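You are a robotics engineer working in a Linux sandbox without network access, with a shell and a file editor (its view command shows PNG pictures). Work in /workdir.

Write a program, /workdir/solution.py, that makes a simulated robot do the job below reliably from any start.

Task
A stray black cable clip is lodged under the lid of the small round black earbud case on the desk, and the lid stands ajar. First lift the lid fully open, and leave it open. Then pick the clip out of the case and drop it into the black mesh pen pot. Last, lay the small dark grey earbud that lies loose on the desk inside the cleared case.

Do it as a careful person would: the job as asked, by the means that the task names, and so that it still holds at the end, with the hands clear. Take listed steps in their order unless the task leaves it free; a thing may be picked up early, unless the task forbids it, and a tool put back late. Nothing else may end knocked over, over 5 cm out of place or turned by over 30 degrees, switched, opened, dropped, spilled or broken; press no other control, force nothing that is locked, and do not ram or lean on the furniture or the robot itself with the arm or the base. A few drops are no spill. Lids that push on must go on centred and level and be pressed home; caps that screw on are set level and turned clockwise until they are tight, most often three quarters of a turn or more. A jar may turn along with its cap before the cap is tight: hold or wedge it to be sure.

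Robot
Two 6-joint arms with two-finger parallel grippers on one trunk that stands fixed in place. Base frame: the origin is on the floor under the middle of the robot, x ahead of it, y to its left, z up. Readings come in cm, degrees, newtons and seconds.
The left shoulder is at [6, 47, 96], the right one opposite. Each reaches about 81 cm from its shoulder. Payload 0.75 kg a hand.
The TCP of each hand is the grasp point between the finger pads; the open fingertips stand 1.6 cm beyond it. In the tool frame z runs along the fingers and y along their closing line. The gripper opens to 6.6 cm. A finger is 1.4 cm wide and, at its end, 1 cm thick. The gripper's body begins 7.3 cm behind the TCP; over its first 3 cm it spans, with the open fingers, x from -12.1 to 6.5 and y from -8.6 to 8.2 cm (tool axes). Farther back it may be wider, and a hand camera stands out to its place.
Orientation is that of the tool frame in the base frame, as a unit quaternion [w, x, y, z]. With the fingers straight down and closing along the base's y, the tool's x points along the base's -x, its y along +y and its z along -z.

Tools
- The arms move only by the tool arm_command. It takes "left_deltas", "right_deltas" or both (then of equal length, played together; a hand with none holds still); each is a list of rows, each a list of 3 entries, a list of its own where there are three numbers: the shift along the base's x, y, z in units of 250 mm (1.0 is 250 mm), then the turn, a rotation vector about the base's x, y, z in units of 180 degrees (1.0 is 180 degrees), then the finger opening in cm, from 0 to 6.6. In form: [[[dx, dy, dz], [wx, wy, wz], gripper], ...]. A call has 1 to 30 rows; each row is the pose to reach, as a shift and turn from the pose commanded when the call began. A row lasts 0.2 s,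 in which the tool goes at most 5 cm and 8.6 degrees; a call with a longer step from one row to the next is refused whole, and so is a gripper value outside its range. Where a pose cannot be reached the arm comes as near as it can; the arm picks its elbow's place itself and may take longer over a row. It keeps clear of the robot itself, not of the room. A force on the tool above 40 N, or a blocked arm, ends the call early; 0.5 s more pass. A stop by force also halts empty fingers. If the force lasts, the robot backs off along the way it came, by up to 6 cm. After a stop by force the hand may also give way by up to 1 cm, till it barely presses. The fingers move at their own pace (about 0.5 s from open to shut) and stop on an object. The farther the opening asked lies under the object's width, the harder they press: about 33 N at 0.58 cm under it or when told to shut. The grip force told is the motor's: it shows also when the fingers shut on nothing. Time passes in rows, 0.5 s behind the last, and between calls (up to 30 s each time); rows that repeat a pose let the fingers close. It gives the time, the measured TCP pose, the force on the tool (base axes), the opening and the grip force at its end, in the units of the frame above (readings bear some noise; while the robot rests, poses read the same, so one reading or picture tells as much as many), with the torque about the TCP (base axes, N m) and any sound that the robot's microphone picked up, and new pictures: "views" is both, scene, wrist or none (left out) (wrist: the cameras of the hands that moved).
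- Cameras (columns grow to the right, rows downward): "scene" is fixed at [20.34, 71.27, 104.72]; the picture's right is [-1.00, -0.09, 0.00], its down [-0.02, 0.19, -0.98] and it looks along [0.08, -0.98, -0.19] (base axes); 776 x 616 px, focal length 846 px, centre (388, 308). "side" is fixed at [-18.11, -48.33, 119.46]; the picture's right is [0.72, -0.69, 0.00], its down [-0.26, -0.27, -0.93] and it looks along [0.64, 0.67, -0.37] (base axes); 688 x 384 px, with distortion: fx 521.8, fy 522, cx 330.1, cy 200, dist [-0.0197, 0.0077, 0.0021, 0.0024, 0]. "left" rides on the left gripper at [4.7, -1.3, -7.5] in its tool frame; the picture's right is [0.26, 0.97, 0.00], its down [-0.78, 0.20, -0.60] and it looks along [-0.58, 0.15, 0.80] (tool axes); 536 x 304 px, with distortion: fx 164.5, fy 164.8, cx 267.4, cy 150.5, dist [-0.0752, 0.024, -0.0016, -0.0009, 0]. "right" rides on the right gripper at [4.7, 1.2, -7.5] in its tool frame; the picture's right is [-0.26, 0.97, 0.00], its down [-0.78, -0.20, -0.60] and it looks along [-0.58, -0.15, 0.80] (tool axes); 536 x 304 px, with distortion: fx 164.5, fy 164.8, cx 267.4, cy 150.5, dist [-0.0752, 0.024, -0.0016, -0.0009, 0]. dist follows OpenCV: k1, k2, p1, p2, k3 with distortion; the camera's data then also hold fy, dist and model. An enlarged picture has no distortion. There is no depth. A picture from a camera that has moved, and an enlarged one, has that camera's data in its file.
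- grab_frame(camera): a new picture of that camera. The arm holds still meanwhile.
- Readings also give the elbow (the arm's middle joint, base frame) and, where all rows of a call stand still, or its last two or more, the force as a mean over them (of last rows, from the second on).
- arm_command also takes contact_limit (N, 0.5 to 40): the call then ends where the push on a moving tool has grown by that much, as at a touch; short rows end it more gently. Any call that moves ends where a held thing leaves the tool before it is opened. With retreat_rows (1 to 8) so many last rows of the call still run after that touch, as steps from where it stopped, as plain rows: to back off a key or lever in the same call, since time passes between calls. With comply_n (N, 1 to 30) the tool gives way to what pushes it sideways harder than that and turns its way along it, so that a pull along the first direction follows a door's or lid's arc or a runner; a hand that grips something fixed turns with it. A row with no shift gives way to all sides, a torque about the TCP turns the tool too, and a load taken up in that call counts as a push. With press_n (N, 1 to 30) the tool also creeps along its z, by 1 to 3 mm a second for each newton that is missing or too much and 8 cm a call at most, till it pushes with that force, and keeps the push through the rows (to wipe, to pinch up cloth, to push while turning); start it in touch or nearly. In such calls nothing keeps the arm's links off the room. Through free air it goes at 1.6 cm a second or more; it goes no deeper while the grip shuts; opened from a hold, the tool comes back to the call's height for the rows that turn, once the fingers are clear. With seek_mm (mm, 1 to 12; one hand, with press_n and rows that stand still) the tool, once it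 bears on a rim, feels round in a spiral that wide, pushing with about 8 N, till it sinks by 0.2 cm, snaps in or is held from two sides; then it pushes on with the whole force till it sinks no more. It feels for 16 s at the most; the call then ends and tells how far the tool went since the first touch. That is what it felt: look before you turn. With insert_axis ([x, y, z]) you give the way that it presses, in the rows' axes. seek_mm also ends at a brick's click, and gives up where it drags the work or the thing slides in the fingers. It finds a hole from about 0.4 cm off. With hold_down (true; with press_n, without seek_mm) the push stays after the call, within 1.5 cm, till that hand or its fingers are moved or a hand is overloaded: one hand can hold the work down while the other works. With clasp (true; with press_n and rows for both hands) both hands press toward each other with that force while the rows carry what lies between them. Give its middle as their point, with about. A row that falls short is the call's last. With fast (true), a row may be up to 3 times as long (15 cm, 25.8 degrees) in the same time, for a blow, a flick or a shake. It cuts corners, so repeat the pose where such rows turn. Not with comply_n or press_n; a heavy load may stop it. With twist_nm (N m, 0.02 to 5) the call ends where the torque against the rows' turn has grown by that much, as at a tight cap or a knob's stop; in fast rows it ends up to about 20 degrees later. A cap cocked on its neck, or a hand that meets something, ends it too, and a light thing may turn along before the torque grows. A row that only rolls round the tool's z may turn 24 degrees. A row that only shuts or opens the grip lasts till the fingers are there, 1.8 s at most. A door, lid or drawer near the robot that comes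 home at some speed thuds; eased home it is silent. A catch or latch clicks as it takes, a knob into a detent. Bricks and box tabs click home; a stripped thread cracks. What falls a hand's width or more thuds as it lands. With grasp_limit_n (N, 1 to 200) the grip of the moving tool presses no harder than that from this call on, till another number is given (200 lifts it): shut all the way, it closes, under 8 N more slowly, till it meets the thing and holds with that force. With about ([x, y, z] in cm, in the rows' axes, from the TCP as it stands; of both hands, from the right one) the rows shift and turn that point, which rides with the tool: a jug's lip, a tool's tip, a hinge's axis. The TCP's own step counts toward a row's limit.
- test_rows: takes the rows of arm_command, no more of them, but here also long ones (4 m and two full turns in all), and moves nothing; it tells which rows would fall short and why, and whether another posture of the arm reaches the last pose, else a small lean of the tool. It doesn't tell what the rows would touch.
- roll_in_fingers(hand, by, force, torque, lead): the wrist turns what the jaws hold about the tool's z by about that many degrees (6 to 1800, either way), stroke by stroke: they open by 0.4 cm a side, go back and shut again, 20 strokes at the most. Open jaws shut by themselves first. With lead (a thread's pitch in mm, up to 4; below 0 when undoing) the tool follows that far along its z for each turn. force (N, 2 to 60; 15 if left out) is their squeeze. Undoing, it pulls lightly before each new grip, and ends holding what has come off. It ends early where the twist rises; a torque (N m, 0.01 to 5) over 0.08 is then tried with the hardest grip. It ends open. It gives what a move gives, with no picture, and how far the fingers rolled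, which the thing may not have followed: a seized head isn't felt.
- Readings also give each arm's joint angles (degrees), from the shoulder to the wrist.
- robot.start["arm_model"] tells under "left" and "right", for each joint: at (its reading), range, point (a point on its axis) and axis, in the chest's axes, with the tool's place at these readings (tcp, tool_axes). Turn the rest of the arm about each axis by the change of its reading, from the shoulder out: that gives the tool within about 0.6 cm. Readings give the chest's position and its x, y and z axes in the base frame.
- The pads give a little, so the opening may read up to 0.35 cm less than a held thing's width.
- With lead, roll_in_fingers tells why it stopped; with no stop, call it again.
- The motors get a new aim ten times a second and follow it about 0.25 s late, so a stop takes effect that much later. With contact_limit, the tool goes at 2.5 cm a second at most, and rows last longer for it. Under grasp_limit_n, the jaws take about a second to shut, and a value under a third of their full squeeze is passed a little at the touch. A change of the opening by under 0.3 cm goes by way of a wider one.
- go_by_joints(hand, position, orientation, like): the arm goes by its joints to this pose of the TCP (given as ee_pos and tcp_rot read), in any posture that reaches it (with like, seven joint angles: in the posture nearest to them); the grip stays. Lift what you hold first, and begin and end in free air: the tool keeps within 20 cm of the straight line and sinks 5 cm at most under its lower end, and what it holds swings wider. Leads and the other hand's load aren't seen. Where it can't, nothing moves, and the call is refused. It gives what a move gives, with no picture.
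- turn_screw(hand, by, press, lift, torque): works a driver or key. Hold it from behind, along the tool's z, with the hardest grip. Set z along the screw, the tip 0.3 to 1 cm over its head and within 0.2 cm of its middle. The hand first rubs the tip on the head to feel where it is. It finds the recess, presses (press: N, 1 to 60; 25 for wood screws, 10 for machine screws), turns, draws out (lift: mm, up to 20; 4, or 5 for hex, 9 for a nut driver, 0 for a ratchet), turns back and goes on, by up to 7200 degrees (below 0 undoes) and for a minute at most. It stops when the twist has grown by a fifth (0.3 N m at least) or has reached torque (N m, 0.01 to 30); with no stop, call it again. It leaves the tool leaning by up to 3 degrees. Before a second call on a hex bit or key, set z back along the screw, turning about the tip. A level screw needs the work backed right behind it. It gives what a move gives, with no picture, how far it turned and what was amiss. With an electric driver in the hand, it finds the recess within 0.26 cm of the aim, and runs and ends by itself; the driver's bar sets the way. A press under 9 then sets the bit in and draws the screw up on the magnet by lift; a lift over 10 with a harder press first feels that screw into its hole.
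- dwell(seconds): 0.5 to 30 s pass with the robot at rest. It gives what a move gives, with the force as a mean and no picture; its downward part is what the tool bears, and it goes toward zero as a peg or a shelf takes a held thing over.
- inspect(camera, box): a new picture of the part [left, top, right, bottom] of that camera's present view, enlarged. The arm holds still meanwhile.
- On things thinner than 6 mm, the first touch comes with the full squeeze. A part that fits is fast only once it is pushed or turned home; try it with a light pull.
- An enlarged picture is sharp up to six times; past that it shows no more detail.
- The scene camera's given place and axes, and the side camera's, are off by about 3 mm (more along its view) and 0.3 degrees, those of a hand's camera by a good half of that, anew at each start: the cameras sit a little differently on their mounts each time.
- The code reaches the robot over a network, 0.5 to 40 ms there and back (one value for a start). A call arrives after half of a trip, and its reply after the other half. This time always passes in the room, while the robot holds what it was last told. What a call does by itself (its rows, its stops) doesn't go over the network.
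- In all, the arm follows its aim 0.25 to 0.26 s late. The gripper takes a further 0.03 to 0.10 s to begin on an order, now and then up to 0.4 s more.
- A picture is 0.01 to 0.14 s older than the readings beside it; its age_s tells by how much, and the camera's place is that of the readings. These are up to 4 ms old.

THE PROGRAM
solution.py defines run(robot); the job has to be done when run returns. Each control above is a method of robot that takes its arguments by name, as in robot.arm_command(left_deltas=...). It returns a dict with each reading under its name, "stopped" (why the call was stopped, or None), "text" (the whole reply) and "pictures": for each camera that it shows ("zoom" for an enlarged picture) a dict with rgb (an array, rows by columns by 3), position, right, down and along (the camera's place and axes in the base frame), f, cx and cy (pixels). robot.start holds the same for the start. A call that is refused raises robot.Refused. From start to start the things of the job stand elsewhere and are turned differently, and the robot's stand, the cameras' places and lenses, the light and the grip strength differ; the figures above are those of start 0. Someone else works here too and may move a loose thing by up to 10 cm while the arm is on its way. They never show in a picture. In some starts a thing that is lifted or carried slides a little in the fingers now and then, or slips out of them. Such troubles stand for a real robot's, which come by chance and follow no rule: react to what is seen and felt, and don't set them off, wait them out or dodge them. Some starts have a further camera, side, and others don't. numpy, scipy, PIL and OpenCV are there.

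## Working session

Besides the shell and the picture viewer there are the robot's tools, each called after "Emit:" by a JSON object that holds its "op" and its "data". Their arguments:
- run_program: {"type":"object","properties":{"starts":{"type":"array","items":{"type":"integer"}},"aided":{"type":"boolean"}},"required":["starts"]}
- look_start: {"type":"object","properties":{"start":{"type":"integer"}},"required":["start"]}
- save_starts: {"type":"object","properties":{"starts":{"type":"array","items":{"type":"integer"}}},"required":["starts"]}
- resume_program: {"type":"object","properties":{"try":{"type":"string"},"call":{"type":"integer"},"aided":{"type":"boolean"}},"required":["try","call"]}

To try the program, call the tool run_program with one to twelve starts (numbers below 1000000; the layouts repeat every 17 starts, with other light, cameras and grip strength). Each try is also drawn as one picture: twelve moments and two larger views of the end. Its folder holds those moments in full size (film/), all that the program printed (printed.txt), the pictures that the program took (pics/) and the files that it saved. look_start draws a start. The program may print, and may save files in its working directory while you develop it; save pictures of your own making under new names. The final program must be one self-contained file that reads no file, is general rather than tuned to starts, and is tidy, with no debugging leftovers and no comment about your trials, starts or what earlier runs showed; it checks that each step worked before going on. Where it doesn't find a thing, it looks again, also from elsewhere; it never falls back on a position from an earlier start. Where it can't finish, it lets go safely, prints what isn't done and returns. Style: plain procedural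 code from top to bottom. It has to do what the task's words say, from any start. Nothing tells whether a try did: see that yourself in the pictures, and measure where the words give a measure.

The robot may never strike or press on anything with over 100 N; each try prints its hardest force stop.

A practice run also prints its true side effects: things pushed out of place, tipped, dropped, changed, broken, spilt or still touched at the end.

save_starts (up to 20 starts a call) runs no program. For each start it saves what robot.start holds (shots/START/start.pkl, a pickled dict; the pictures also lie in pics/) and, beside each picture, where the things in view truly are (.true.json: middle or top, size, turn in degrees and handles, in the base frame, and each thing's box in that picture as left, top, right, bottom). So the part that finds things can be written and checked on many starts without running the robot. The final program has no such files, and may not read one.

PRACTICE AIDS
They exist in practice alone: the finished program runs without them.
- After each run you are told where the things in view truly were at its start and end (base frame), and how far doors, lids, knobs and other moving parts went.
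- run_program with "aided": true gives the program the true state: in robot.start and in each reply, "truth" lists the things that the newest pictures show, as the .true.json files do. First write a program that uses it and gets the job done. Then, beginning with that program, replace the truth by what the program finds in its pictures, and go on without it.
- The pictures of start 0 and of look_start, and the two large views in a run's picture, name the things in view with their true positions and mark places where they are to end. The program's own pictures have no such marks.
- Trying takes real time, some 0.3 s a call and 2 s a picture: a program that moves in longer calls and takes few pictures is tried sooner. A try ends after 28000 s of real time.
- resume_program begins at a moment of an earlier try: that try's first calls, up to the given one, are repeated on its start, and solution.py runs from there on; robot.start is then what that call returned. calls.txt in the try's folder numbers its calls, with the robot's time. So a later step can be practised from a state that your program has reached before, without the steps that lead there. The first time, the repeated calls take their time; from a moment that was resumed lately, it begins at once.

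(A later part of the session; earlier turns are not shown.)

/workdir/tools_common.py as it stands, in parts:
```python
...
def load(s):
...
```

View /tmp/m_scene0.png

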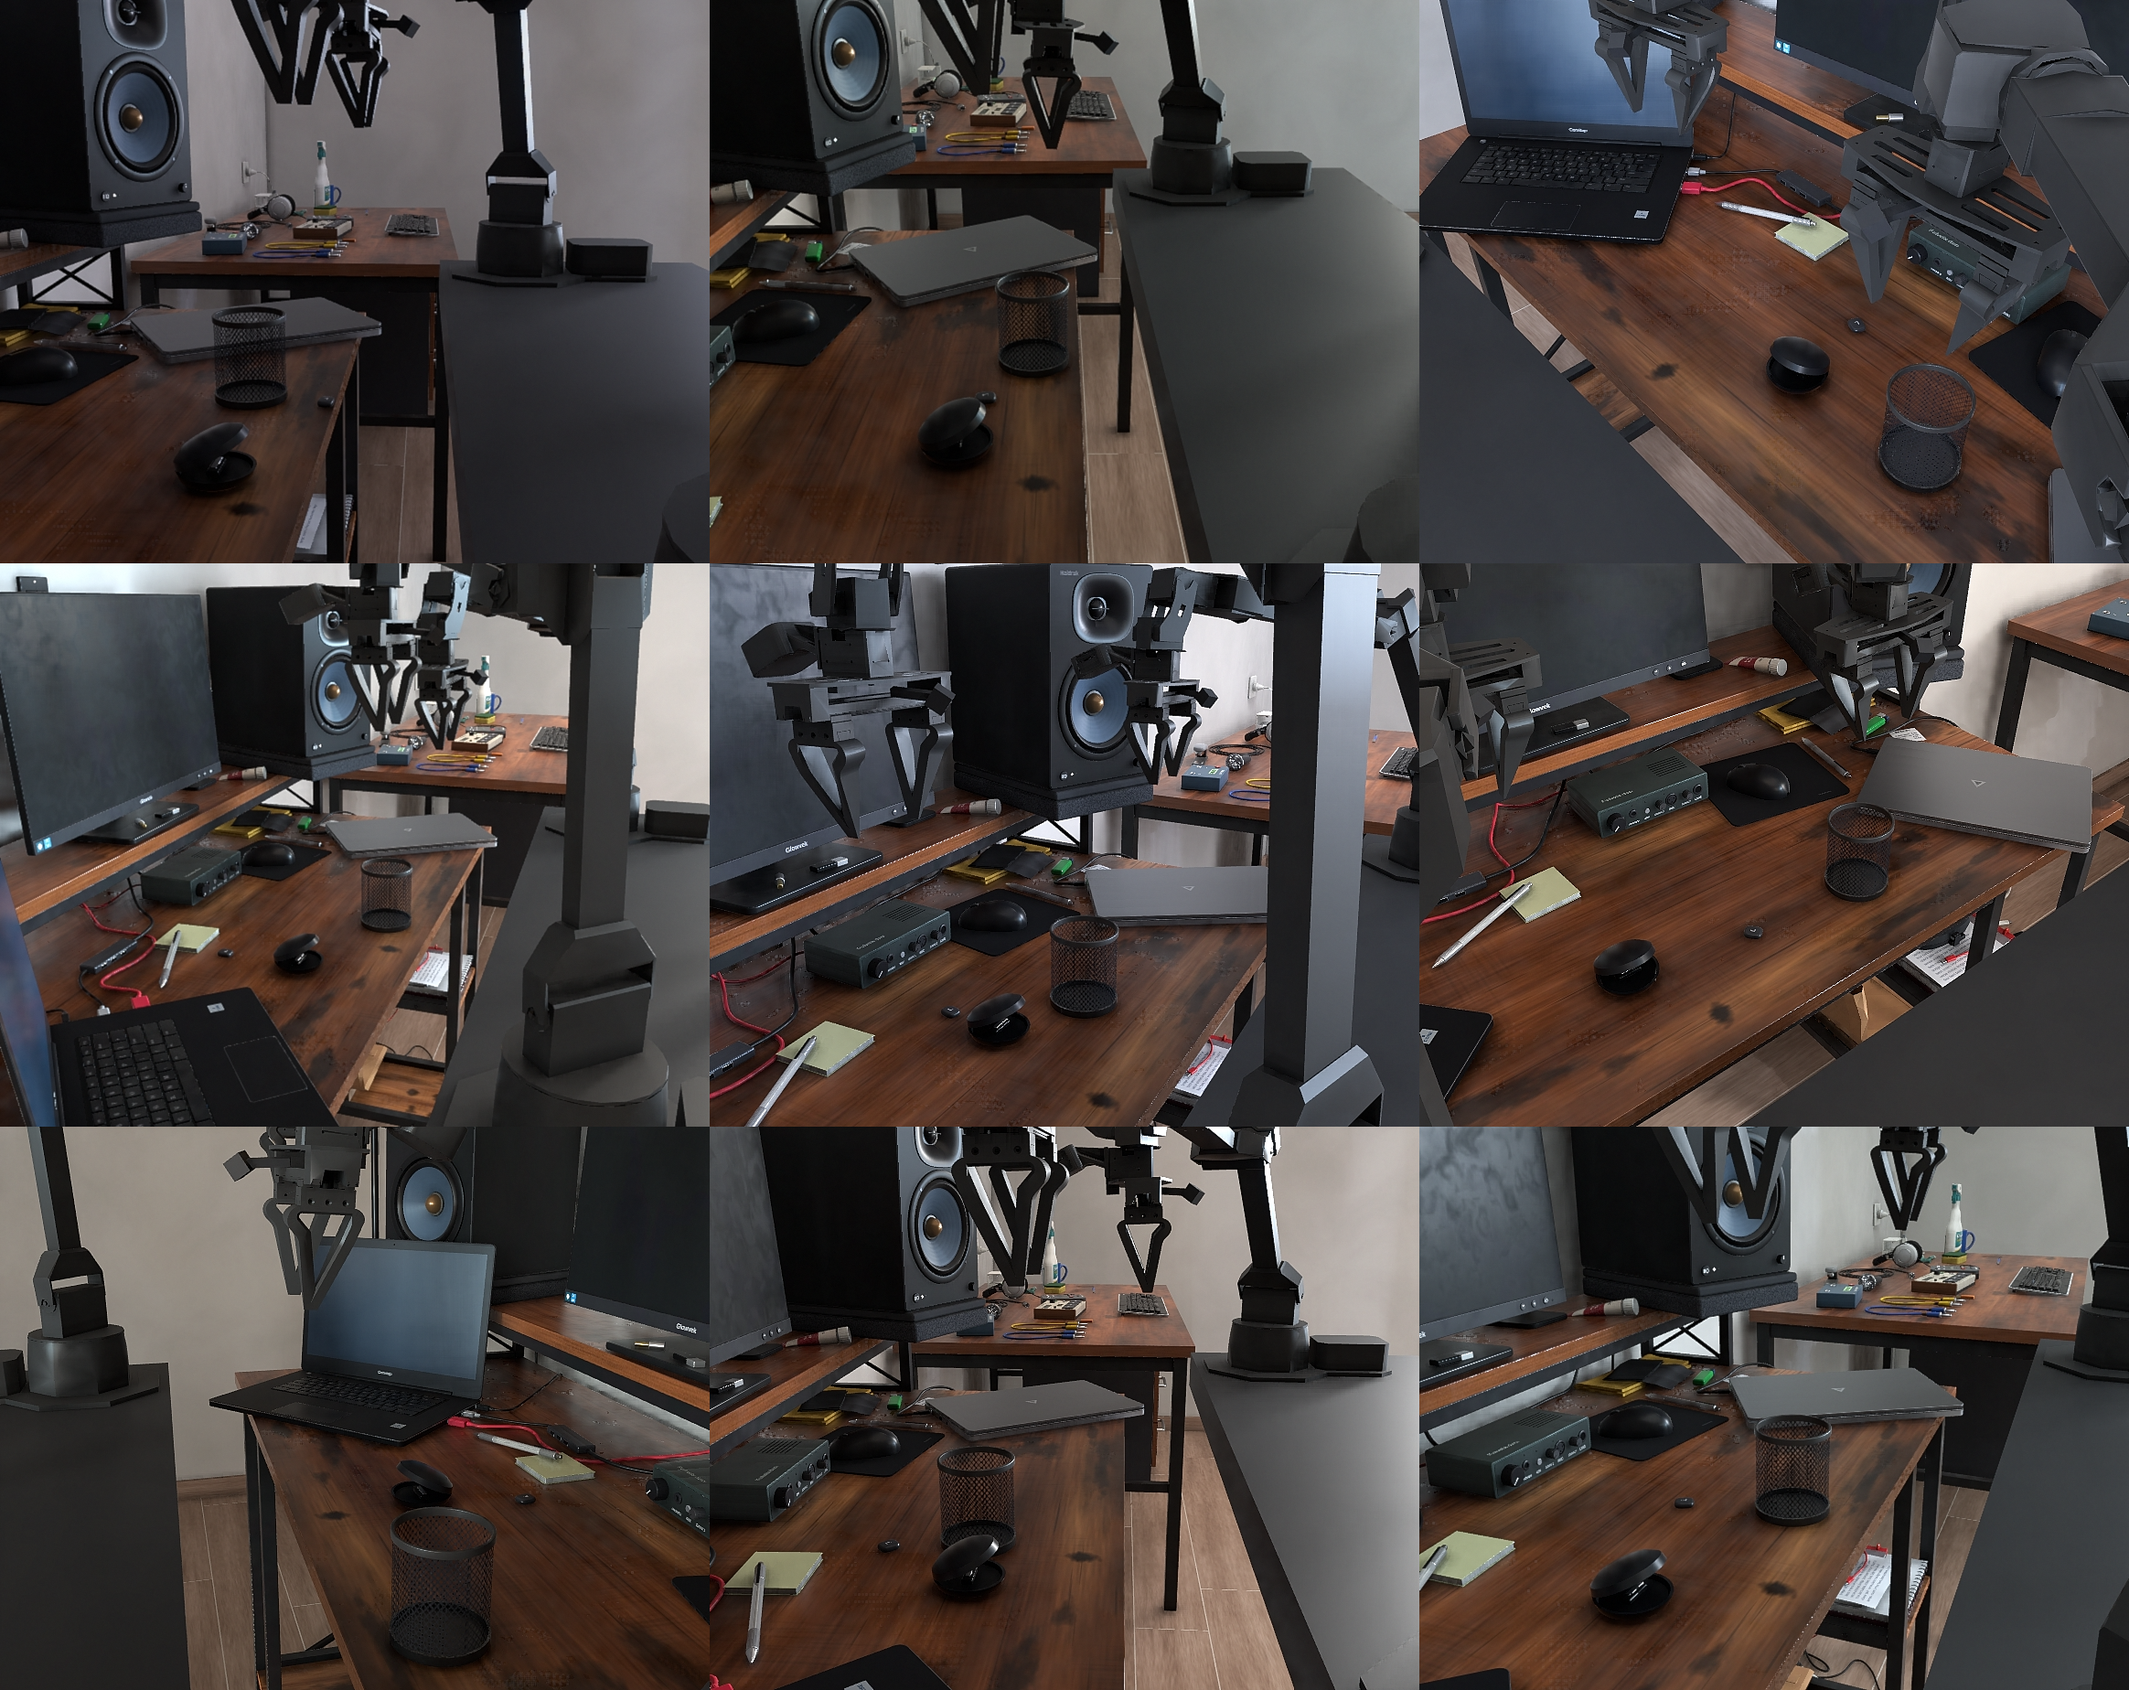

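View /tmp/m_scene1.png

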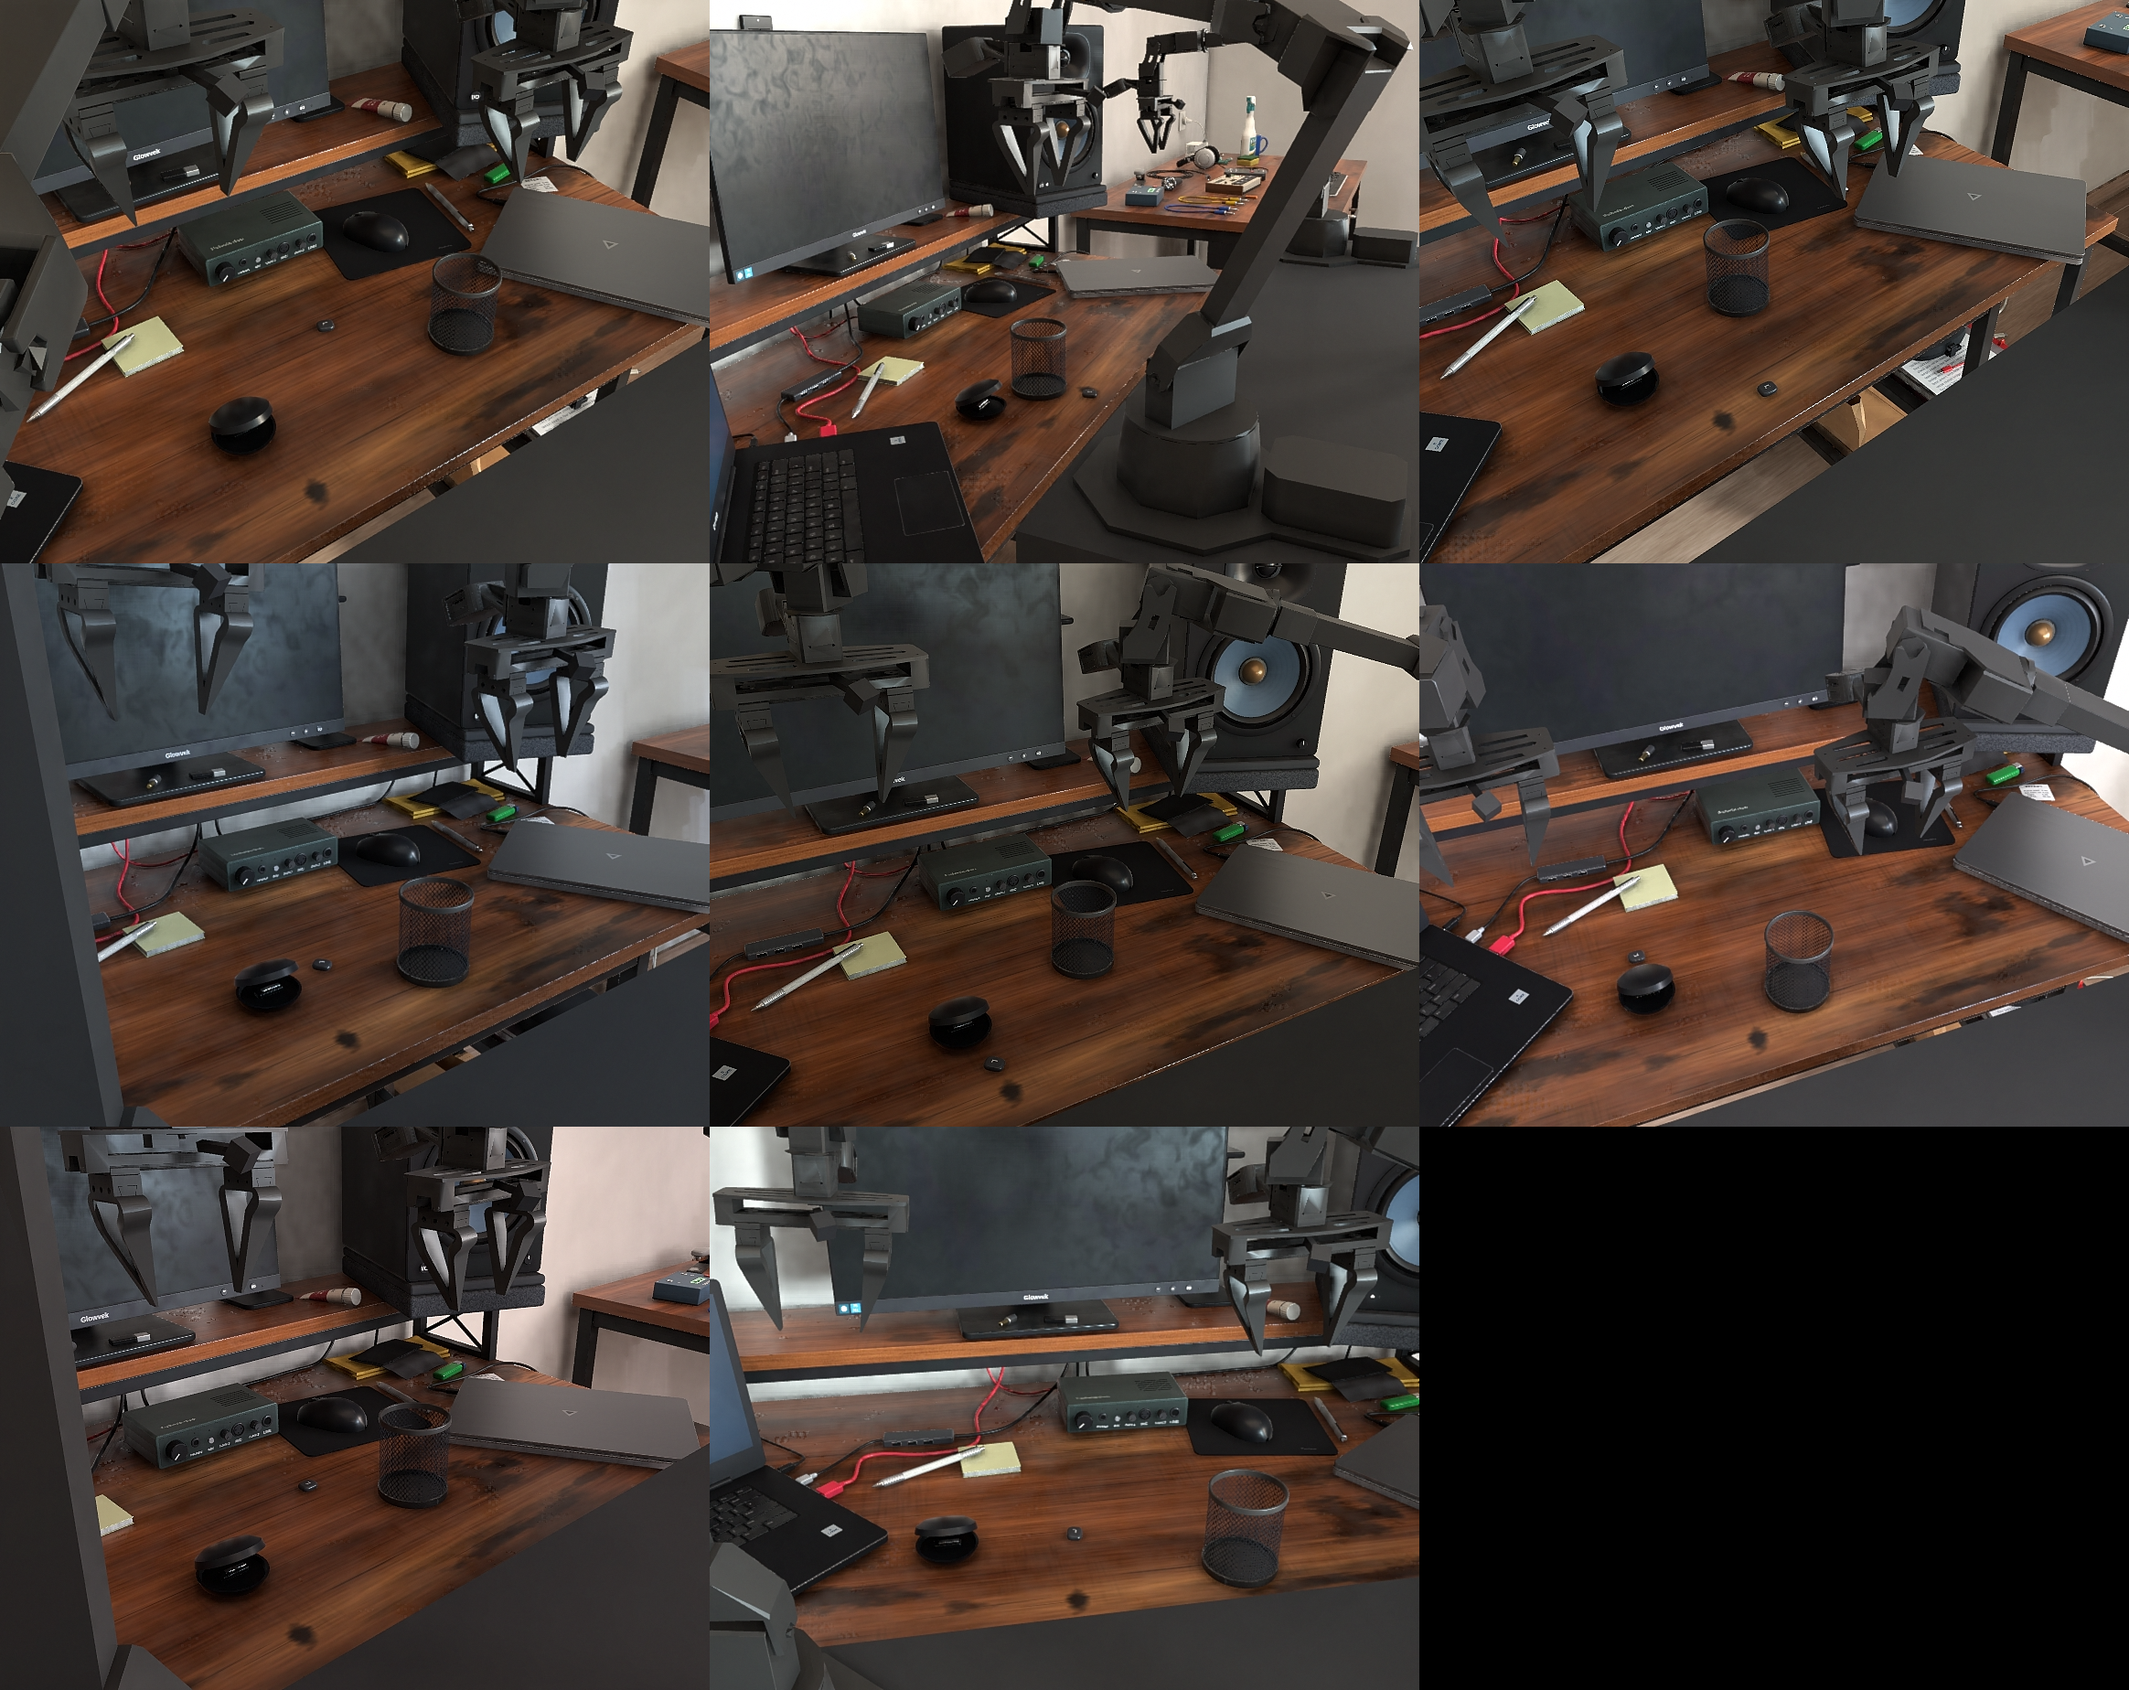

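```bash
cd /workdir; cat > lib0.py <<'E'
import numpy as np, pickle, cv2, time
from scipy.spatial.transform import Rotation as Rot
np.set_printoptions(precision=2,suppress=True,linewidth=200)
def rot_of(q): return Rot.from_quat([q[1],q[2],q[3],q[0]]).as_matrix()
DOWN=np.array([[-1.,0,0],[0,1,0],[0,0,-1]])
def Rz(d): return Rot.from_euler('z',d,degrees=True).as_matrix()
def Ry(d): return Rot.from_euler('y',d,degrees=True).as_matrix()
def Rx(d): return Rot.from_euler('x',d,degrees=True).as_matrix()
S={}
LOG=[]
def init(robot):
    S['r']=robot; S['last']=robot.start; S['grip']={'left':6.6,'right':6.6}
    for h in ('left','right'):
        if h+'_opening' in robot.start: S['grip'][h]=min(6.6,max(0,robot.start[h+'_opening']))
def pose(h):
    r=S['last']; return np.array(r[h+'_ee_pos']),rot_of(r[h+'_tcp_rot'])
def note(r,tag=''):
    for k in r:
        pass
    L=dict(S['last']); L.update(r); S['last']=L
    LOG.append((tag,{k:v for k,v in r.items()}))
    return r
def rel(h,d,w=(0,0,0),grip=None,step=3.,hold=0,**kw):
    d=np.array(d,float);w=np.array(w,float)
    if grip is not None: S['grip'][h]=grip
    n=int(max(1,np.ceil(np.linalg.norm(d)/step),np.ceil(np.degrees(np.linalg.norm(w))/7)))
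    n=min(n,30-hold)
    rows=[[list(d*(i+1)/n/25),list(w*(i+1)/n/np.pi),S['grip'][h]] for i in range(n)]
    rows+= [rows[-1]]*hold
    r=S['r'].arm_command(**{h+'_deltas':rows},**kw)
    return note(r,'move')
def goto(h,p,R=None,grip=None,step=3.,iters=1,**kw):
    for i in range(iters):
        p0,R0=pose(h)
        w=Rot.from_matrix(R@R0.T).as_rotvec() if R is not None else np.zeros(3)
        r=rel(h,np.array(p)-p0,w,grip,step,**kw)
        p1,R1=pose(h)
        print('goto',h,np.array(p),'->',p1,'err',p1-p,'rerr',np.degrees(Rot.from_matrix(R1@R.T).as_rotvec()) if R is not None else None,'F',r[h+'_ft_force'],r['stopped'],'t',r['time_s'])
    return r
def truth(r,name):
    for t in r.get('truth',[]):
        if t['name']==name: return t
def project(pic,P):
    P=np.atleast_2d(P)-pic['position']
    x=P@pic['right']/(P@pic['along']);y=P@pic['down']/(P@pic['along'])
    if pic.get('dist') is not None:
        k1,k2,p1,p2,k3=pic['dist'];r2=x*x+y*y;g=1+k1*r2+k2*r2*r2+k3*r2**3
        x,y=x*g+2*p1*x*y+p2*(r2+2*x*x),y*g+p1*(r2+2*y*y)+2*p2*x*y
    return np.stack([pic['f']*x+pic['cx'],pic.get('fy',pic['f'])*y+pic['cy']],-1)
def grab(cam):
    return note(S['r'].grab_frame(camera=cam),'grab')['pictures'][cam]
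def zoom(cam,box):
    r=note(S['r'].inspect(camera=cam,box=[int(b) for b in box]),'zoom'); return r['pictures']['zoom']
def zoom_at(cam,pic,P,half):
    u,v=project(pic,P)[0];H,W=pic['rgb'].shape[:2]
    return zoom(cam,[max(0,u-half),max(0,v-half),min(W,u+half),min(H,v+half)])
def dump():
    pickle.dump(LOG,open('log.pkl','wb'))
E
cat lib0.py > solution.py; cat >> solution.py <<'E'
def run(robot):
    init(robot); st=robot.start
    C=np.array(truth(st,'earbud case')['centre']);B=np.array(truth(st,'left earbud')['centre'])
    z=zoom_at('scene',st['pictures']['scene'],C+[0,0,2],65); print({k:(v.shape if k=='rgb' else v) for k,v in z.items()}); print(LOG[-1][1].keys(),LOG[-1][1]['text'])
    zoom_at('scene',st['pictures']['scene'],B,30)
    r=goto('left',C+[0,0,14],DOWN,iters=3); print(r['text'])
    p=grab('left'); z=zoom_at('left',p,C+[0,0,1.5],55);print({k:(v.shape if k=='rgb' else v) for k,v in z.items()})
    grab('scene')
    r=goto('left',C+[-6,0,5],DOWN,iters=2)
    p=grab('left'); z=zoom_at('left',p,C+[0,0,1.5],75)
    zoom_at('scene',st['pictures']['scene'],C+[-3,0,4],110)
    rel('left',[0,0,0],grip=0,hold=3)
    p=grab('left')
    zoom_at('scene',st['pictures']['scene'],C+[-6,0,6],65)
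    dump()
E
```

```text
(no output)
```

Emit:
{"op": "run_program", "data": {"starts": [0], "aided": true}}

```text
start 0: the program ran to its end; ended at 8 s after 16 calls; force stops 0; side effects: none; picture: runs/002_start0/film.png
truly, at the start (base frame, cm): earbud case lid middle [38.8, 10.0, 78.8], turned to 24.8 degrees (shut 0.0, open 100.0); cable clip middle [38.1, 10.0, 76.4], turned -90.0 degrees; pen pot middle [39.7, -10.9, 80.2], turned -82.0 degrees; left earbud middle [31.0, -9.4, 75.6], turned -5.0 degrees; earbud case well top [38.1, 10.0, 76.1], turned -100.0 degrees; earbud case middle [38.1, 10.0, 75.9], turned -90.0 degrees; bench side speaker power button middle [62.2, -27.1, 96.8], slid to -0.0 (shut 0.0, open 0.2); bench side speaker level knob middle [56.1, -41.2, 97.0], turned to 135.0 degrees (shut 0.0, open 270.0)
truly, at the end (base frame, cm): earbud case lid middle [38.8, 10.0, 78.8], turned to 24.8 degrees (shut 0.0, open 100.0); cable clip middle [38.1, 10.0, 76.4], turned -90.0 degrees; pen pot middle [39.7, -10.9, 80.2], turned -82.0 degrees; left earbud middle [31.0, -9.4, 75.6], turned -5.0 degrees; earbud case well top [38.1, 10.0, 76.1], turned -100.0 degrees; earbud case middle [38.1, 10.0, 75.9], turned -90.0 degrees; sticky note pad middle [64.6, 21.8, 75.7], turned -87.0 degrees; clear pen middle [62.7, 29.8, 76.3], turned -68.0 degrees; volume knob middle [69.6, 7.8, 77.8], turned to 0.0 degrees (shut 0.0, open 270.0); mic gain knob middle [69.5, 0.8, 78.0], turned to 0.0 degrees (shut 0.0, open 270.0); bench side speaker power button middle [62.2, -27.1, 96.8], slid to -0.0 (shut 0.0, open 0.2); line gain knob middle [69.4, -3.7, 78.0], turned to 0.0 degrees (shut 0.0, open 270.0); bench side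 speaker level knob middle [56.1, -41.2, 97.0], turned to 135.0 degrees (shut 0.0, open 270.0); laptop second ctrl key middle [52.8, 46.9, 76.6], slid to -0.0 (shut 0.0, open 0.1); red video plug middle [59.6, 42.2, 76.0], turned 42.0 degrees; usb adapter middle [73.7, 10.4, 91.8], turned -98.0 degrees
truly, parts that move: earbud case lid turns from 0 (shut) to 100 (open) degrees: 24.8 at the start, 24.8 to 24.8 on the way, 24.8 at the end; bench side speaker power button slides from 0 (shut) to 2 (open) mm: -0 at the start, -0 to -0 on the way, -0 at the end; bench side speaker level knob turns from 0 (shut) to 270 (open) degrees: 135 at the start, 135 to 135 on the way, 135 at the end; volume knob turns from 0 (shut) to 270 (open) degrees: 0 at the start, 0 to 0 on the way, 0 at the end; mic gain knob turns from 0 (shut) to 270 (open) degrees: 0 at the start, 0 to 0 on the way, 0 at the end; line gain knob turns from 0 (shut) to 270 (open) degrees: 0 at the start, 0 to 0 on the way, 0 at the end; mouse click button slides from 0 (shut) to 1 (open) mm: -0 at the start, -0 to -0 on the way, -0 at the end; laptop second ctrl key slides from 0 (shut) to 1 (open) mm: -0 at the start, -0 to -0 on the way, -0 at the end
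{'position': array([ 20.34,  71.27, 104.72]), 'right': array([-1.  , -0.09,  0.  ]), 'down': array([-0.02,  0.19, -0.98]), 'along': array([ 0.08, -0.98, -0.19]), 'f': 4009.8, 'cx': 1141.4, 'cy': -563.9, 'age_s': 0.02, 'rgb': (616, 776, 3)}
dict_keys(['stopped', 'text', '4.74 times; it has an f, cx and cy of its own', 'truth', 'pictures']) 4.74 times; it has an f, cx and cy of its own
goto left [38.1 10.  89.9] -> [37.7  10.32 90.  ] err [-0.4   0.32  0.1 ] rerr [ 0.34  0.34 -0.11] F [-14.1, 13.3, -1.0] None t 2.3
goto left [38.1 10.  89.9] -> [38.15 10.04 89.91] err [0.05 0.04 0.01] rerr [-0.11 -0.11  0.  ] F [-13.6, 15.0, -0.9] None t 3.0
goto left [38.1 10.  89.9] -> [38.18 10.01 89.91] err [0.08 0.01 0.01] rerr [-0.11 -0.11  0.  ] F [-12.0, 13.9, -0.1] None t 3.7
time_s: 3.7
left_ee_pos: [38.18, 10.01, 89.91]
left_tcp_rot: [0.001, 0.0, 1.0, -0.001]
left_ft_force: [-12.0, 13.9, -0.1]
left_wrist_torque: [0.34, 0.2, 0.02]
left_opening: 6.6
left_gripper_force: 0.0
left_joint angles: [49.0, 30.5, 0.0, 76.9, 0.0, 72.5, 48.9]
left_elbow: [19.6, 31.8, 118.62]
right_ee_pos: [27.08, -10.42, 106.76]
right_tcp_rot: [-0.003, 0.0, 1.0, -0.004]
right_ft_force: [-2.9, -4.1, -3.6]
right_wrist_torque: [0.12, -0.15, -0.02]
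right_opening: 6.6
right_gripper_force: 0.1
right_joint angles: [60.0, 13.0, 0.0, 71.6, 0.0, 96.0, 59.9]
right_elbow: [12.24, -36.04, 123.69]
left joints allow a turn about the tool's z of: [220.0, -120.0]
chest position: [-0.01, 0.01, 96.0]
chest axes: [[1.0, 0.0, 0.0], [0.0, 1.0, 0.0], [0.0, 0.0, 1.0]]
{'position': array([33.46,  8.68, 97.45]), 'right': array([-0.26,  0.97, -0.  ]), 'down': array([0.77, 0.21, 0.6 ]), 'along': array([ 0.58,  0.15, -0.8 ]), 'f': 438.4, 'cx': 265.8, 'cy': 347.5, 'age_s': 0.052, 'rgb': (306, 536, 3)}
goto left [32.1 10.  80.9] -> [32.54  9.8  81.4 ] err [ 0.44 -0.2   0.5 ] rerr [-0.92 -0.57  0.  ] F [3.2, -2.0, 5.5] None t 5.2
goto left [32.1 10.  80.9] -> [32.16  9.89 80.95] err [ 0.06 -0.11  0.05] rerr [ 0.   -0.46  0.11] F [2.2, -1.6, 4.4] None t 6.0
```

```bash
cd /workdir; ls -R runs/002_start0; cat runs/002_start0/calls.txt; cat > mont.py <<'E'
import sys
from PIL import Image,ImageDraw
import numpy as np
def mont(files,out,cols=2,gamma=1.0,scale=1.0):
    ims=[Image.open(f).convert('RGB') if isinstance(f,str) else Image.fromarray(f) for f in files]
    if scale!=1: ims=[i.resize((int(i.width*scale),int(i.height*scale)),Image.LANCZOS) for i in ims]
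    rows=[ims[i:i+cols] for i in range(0,len(ims),cols)]
    W=max(sum(i.width for i in r) for r in rows);H=sum(max(i.height for i in r) for r in rows)
    M=Image.new('RGB',(W,H));y=0;k=0
    for r in rows:
        x=0
        for i in r:
            if gamma!=1: i=Image.fromarray((255*(np.asarray(i)/255.)**gamma).astype('uint8'))
            M.paste(i,(x,y))
            if isinstance(files[k],str): ImageDraw.Draw(M).text((x+3,y+3),'/'.join(files[k].split('/')[-3::2]),fill=(255,255,0))
            x+=i.width;k+=1
        y+=max(i.height for i in r)
    M.save(out)
if __name__=='__main__':
    mont(sys.argv[5:],sys.argv[1],int(sys.argv[2]),float(sys.argv[3]),float(sys.argv[4]))
E
python3 mont.py /tmp/a.png 3 0.6 1 runs/002_start0/pics/0{0[1-9],1*}*.png
```

```text
runs/002_start0:
calls.txt
film
film.png
log.pkl
pics
printed.txt
solution.py

runs/002_start0/film:
00_0s.png
01_0s.png
02_0s.png
03_4s.png
04_4s.png
05_4s.png
06_4s.png
07_4s.png
08_4s.png
09_8s.png
10_8s.png
11_8s.png

runs/002_start0/pics:
000_left.json
000_left.png
000_right.json
000_right.png
000_scene.json
000_scene.png
000_side.json
000_side.png
001_zoom.json
001_zoom.png
002_zoom.json
002_zoom.png
006_left.json
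006_left.png
007_zoom.json
007_zoom.png
008_scene.json
008_scene.png
011_left.json
011_left.png
012_zoom.json
012_zoom.png
013_zoom.json
013_zoom.png
015_left.json
015_left.png
016_zoom.json
016_zoom.png
1 0.1 s inspect
2 0.1 s inspect
3 2.3 s arm_command
4 3.0 s arm_command
5 3.7 s arm_command
6 3.7 s grab_frame
7 3.8 s inspect
8 3.8 s grab_frame
9 5.2 s arm_command
10 6.0 s arm_command
11 6.0 s grab_frame
12 6.0 s inspect
13 6.0 s inspect
14 7.8 s arm_command
15 7.8 s grab_frame
16 7.8 s inspect
```

View /tmp/a.png

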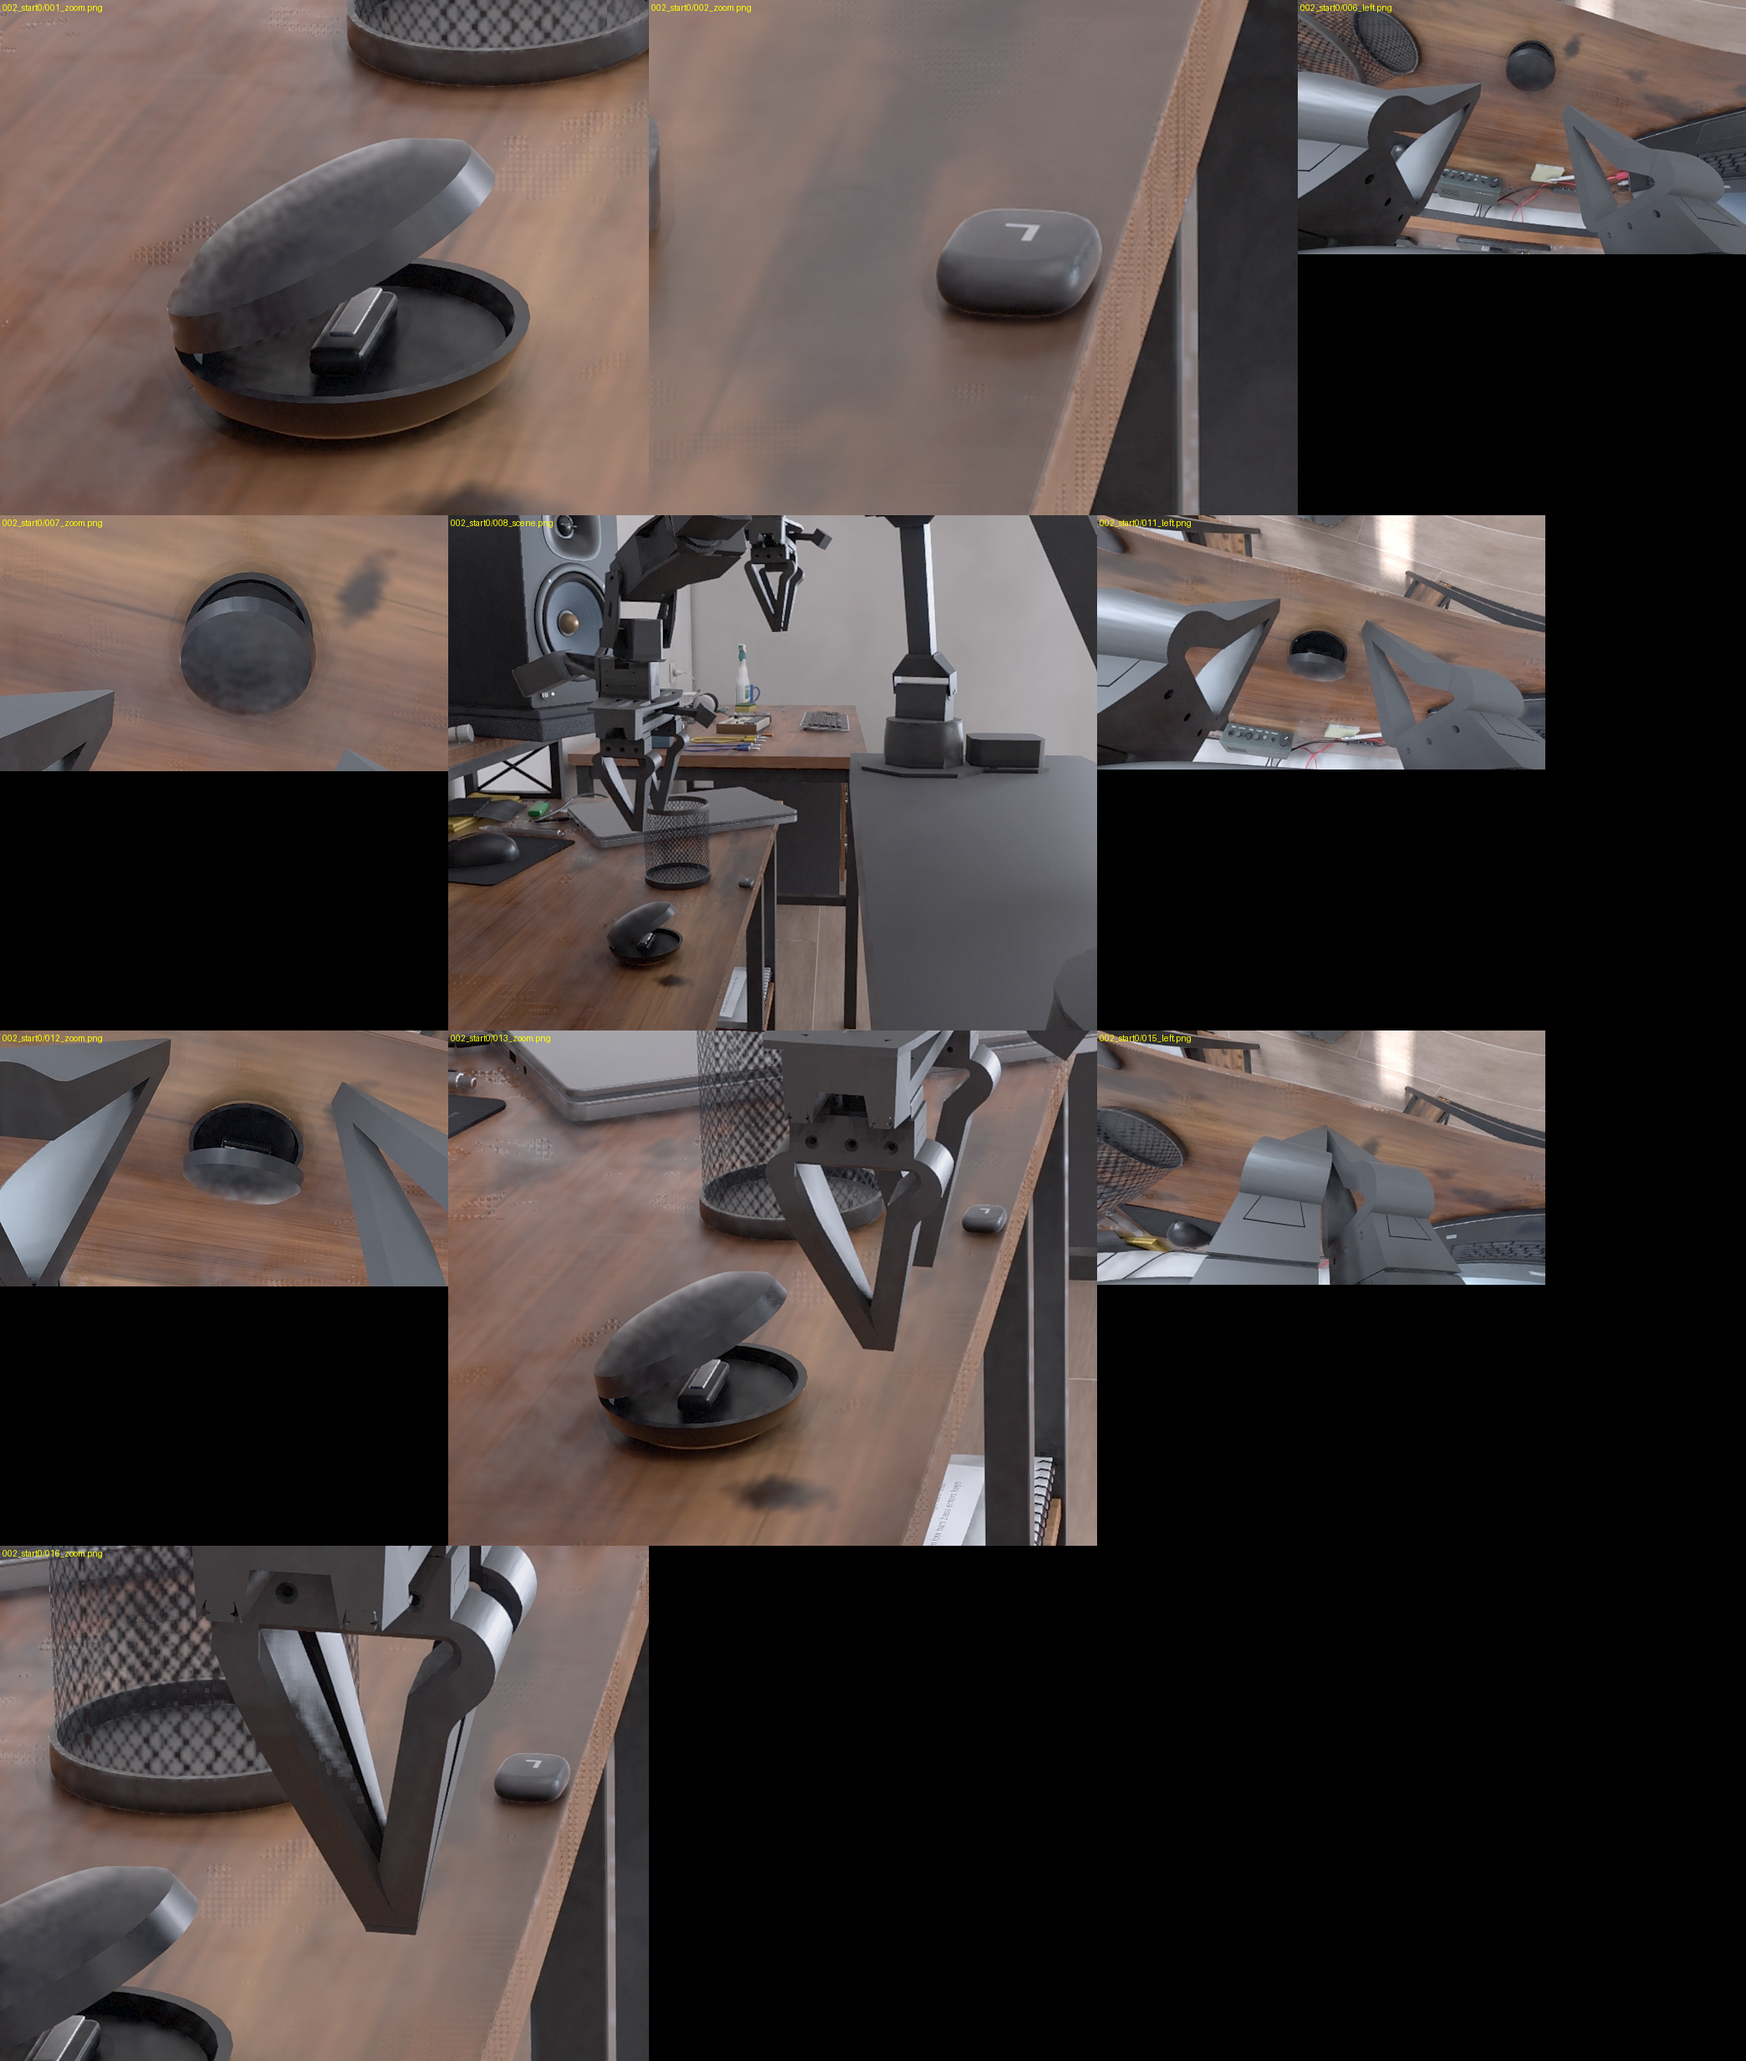

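```bash
cd /workdir; cat > dev.py <<'E'
import numpy as np,pickle,cv2,json
from lib0 import *
from mont import mont
def pics(run):
    L=pickle.load(open(f'runs/{run}/log.pkl','rb'));out=[];last={}
    for tag,r in L:
        last={**last,**r}
        for c,p in r.get('pictures',{}).items():
            p=dict(p);p['cam']=c;p['read']={k:v for k,v in last.items() if k!='pictures'};out.append(p)
    return out
def gam(rgb,g=0.6): return (255*(rgb/255.)**g).astype('uint8')
def draw(img,pic,P,col=(0,255,0),closed=True,s=1):
    uv=(project(pic,P)+0.0)*s+(s-1)/2
    cv2.polylines(img,[np.round(uv*16).astype(np.int32)],closed,col,1,cv2.LINE_AA,4)
def circ(c,r,n=72):
    a=np.linspace(0,2*np.pi,n,endpoint=False);return np.array(c)+r*np.stack([np.cos(a),np.sin(a),0*a],1)
E
python3 -c "
from dev import *
P=pics('002_start0');out=[]
C=np.array([38.1,10,75.3])
for i in (0,3,6,7):
    p=P[i];im=gam(p['rgb']).copy()
    draw(im,p,circ(C+[0,0,1.2],3.5));draw(im,p,circ(C+[0,0,1.2],3.15))
    for h,r in((0,3.5),(0.7,3.5),(1.3,2.5)):
        L=circ([-3.4,0,h],r)@Ry(24.8).T+C+[3.4,0,1.3];draw(im,p,L,(255,0,0))
    if i>0:
      R=rot_of(p['read']['left_tcp_rot']);t=np.array(p['read']['left_ee_pos'])
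      for s in(-1,1):
        draw(im,p,np.array([[-.7,3.3*s,1.6],[.7,3.3*s,1.6],[.7,4.3*s,1.6],[-.7,4.3*s,1.6]])@R.T+t,(0,255,255))
    out.append(im);print(p['right'],p['down'],p['along'],p['f'],p['cx'],p['cy'])
    np.set_printoptions(precision=5);print(p['right'],p['position'])
mont([out[0],out[3],out[1],out[2]],'/tmp/a.png',2)
print(P[3]['read']['truth'])
"
```

```text
[-1.   -0.09  0.  ] [-0.02  0.19 -0.98] [ 0.08 -0.98 -0.19] 4009.8 1141.4 -563.9
[-0.9963 -0.086   0.    ] [ 20.34  71.27 104.72]
[-0.2576  0.9662 -0.0037] [0.7737 0.2085 0.5982] [ 0.5788  0.1513 -0.8014] 438.4 265.8 347.5
[-0.2576  0.9662 -0.0037] [33.46  8.68 97.45]
[-0.2599  0.9657 -0.003 ] [0.77   0.2091 0.6028] [ 0.5827  0.1543 -0.7979] 324.3 299.9 111.8
[-0.2599  0.9657 -0.003 ] [27.37  8.58 88.46]
[-0.9963 -0.086   0.    ] [-0.0163  0.1885 -0.9819] [ 0.0844 -0.9783 -0.1892] 2369.4 729.6 -142.8
[-0.9963 -0.086   0.    ] [ 20.34  71.27 104.72]
[{'name': 'earbud case lid', 'centre': [38.8, 10.0, 78.8], 'handles': [[35.5, 10.0, 79.8]], 'moves': 'turns', 'axis': [0.0, 1.0, 0.0], 'pivot': [41.5, 10.0, 76.6], 'now': 24.8, 'shut_open': [0.0, 100.0]}, {'name': 'cable clip', 'centre': [38.1, 10.0, 76.4], 'size': [3.0, 1.1, 0.6], 'yaw': -90.0, 'tilt': 0, 'foot_top_z': [76.1, 76.7]}, {'name': 'pen pot', 'centre': [39.7, -10.9, 80.2], 'size': [8.0, 8.0, 9.8], 'yaw': -82.0, 'tilt': 0, 'foot_top_z': [75.3, 85.1]}, {'name': 'left earbud', 'centre': [31.0, -9.4, 75.6], 'size': [1.6, 2.0, 0.7], 'yaw': -5.0, 'tilt': 0, 'foot_top_z': [75.3, 76.0]}, {'name': 'earbud case well', 'top': [38.1, 10.0, 76.1], 'size': [4.8, 3.6], 'yaw': -100.0}, {'name': 'earbud case', 'centre': [38.1, 10.0, 75.9], 'size': [7.0, 7.0, 1.2], 'yaw': -90.0, 'tilt': 0, 'foot_top_z': [75.3, 76.5]}, {'name': 'sticky note pad', 'centre': [64.6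, 21.8, 75.7], 'size': [7.6, 7.0, 0.8], 'yaw': -87.0, 'tilt': 0, 'foot_top_z': [75.3, 76.1]}, {'name': 'volume knob', 'centre': [69.6, 7.8, 77.8], 'handles': [[69.4, 7.8, 77.8]], 'moves': 'turns', 'axis': [1.0, -0.03, 0.0], 'pivot': [70.3, 7.7, 77.8], 'now': 0.0, 'shut_open': [0.0, 270.0]}, {'name': 'mic gain knob', 'centre': [69.5, 0.8, 78.0], 'handles': [[69.4, 0.8, 78.0]], 'moves': 'turns', 'axis': [1.0, -0.03, 0.0], 'pivot': [70.1, 0.7, 78.0], 'now': 0.0, 'shut_open': [0.0, 270.0]}, {'name': 'clear pen', 'centre': [62.7, 29.8, 76.3], 'size': [14.8, 1.1, 0.9], 'yaw': -68.0, 'tilt': 4, 'foot_top_z': [75.3, 77.2]}, {'name': 'usb adapter', 'centre': [73.7, 10.4, 91.8], 'size': [4.6, 1.5, 0.7], 'yaw': -98.0, 'tilt': 0, 'foot_top_z': [91.4, 92.1]}, {'name': 'line gain knob', 'centre': [69.4, -3.7, 78.0], 'handles': [[69.2, -3.7, 78.0]], 'moves': 'turns', 'axis': [1.0, -0.03, 0.0], 'pivot': [70.0, -3.8, 78.0], 'now': 0.0, 'shut_open': [0.0, 270.0]}, {'name': 'jack adapter', 'centre': [73.8, 17.7, 91.9], 'size': [3.2, 1.1, 1.0], 'yaw': -40.0, 'tilt': 0, 'foot_top_z': [91.4, 92.4]}, {'name': 'bench side speaker power button', 'centre': [62.2, -27.1, 96.8], 'handles': [[62.0, -27.0, 96.8]], 'moves': 'slides', 'axis': [0.93, -0.37, 0.0], 'now': -0.0, 'shut_open': [0.0, 0.2]}, {'name': 'audio interface', 'centre': [75.2, 1.0, 77.7], 'size': [17.8, 10.0, 4.8], 'yaw': -92.0, 'tilt': 0, 'foot_top_z': [75.3, 80.1]}, {'name': 'mouse click button', 'centre': [69.8, -13.0, 78.0], 'handles': [[69.8, -13.0, 78.2]], 'moves': 'slides', 'axis': [0.0, 0.0, -1.0], 'now': -0.0, 'shut_open': [0.0, 0.1]}]
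```

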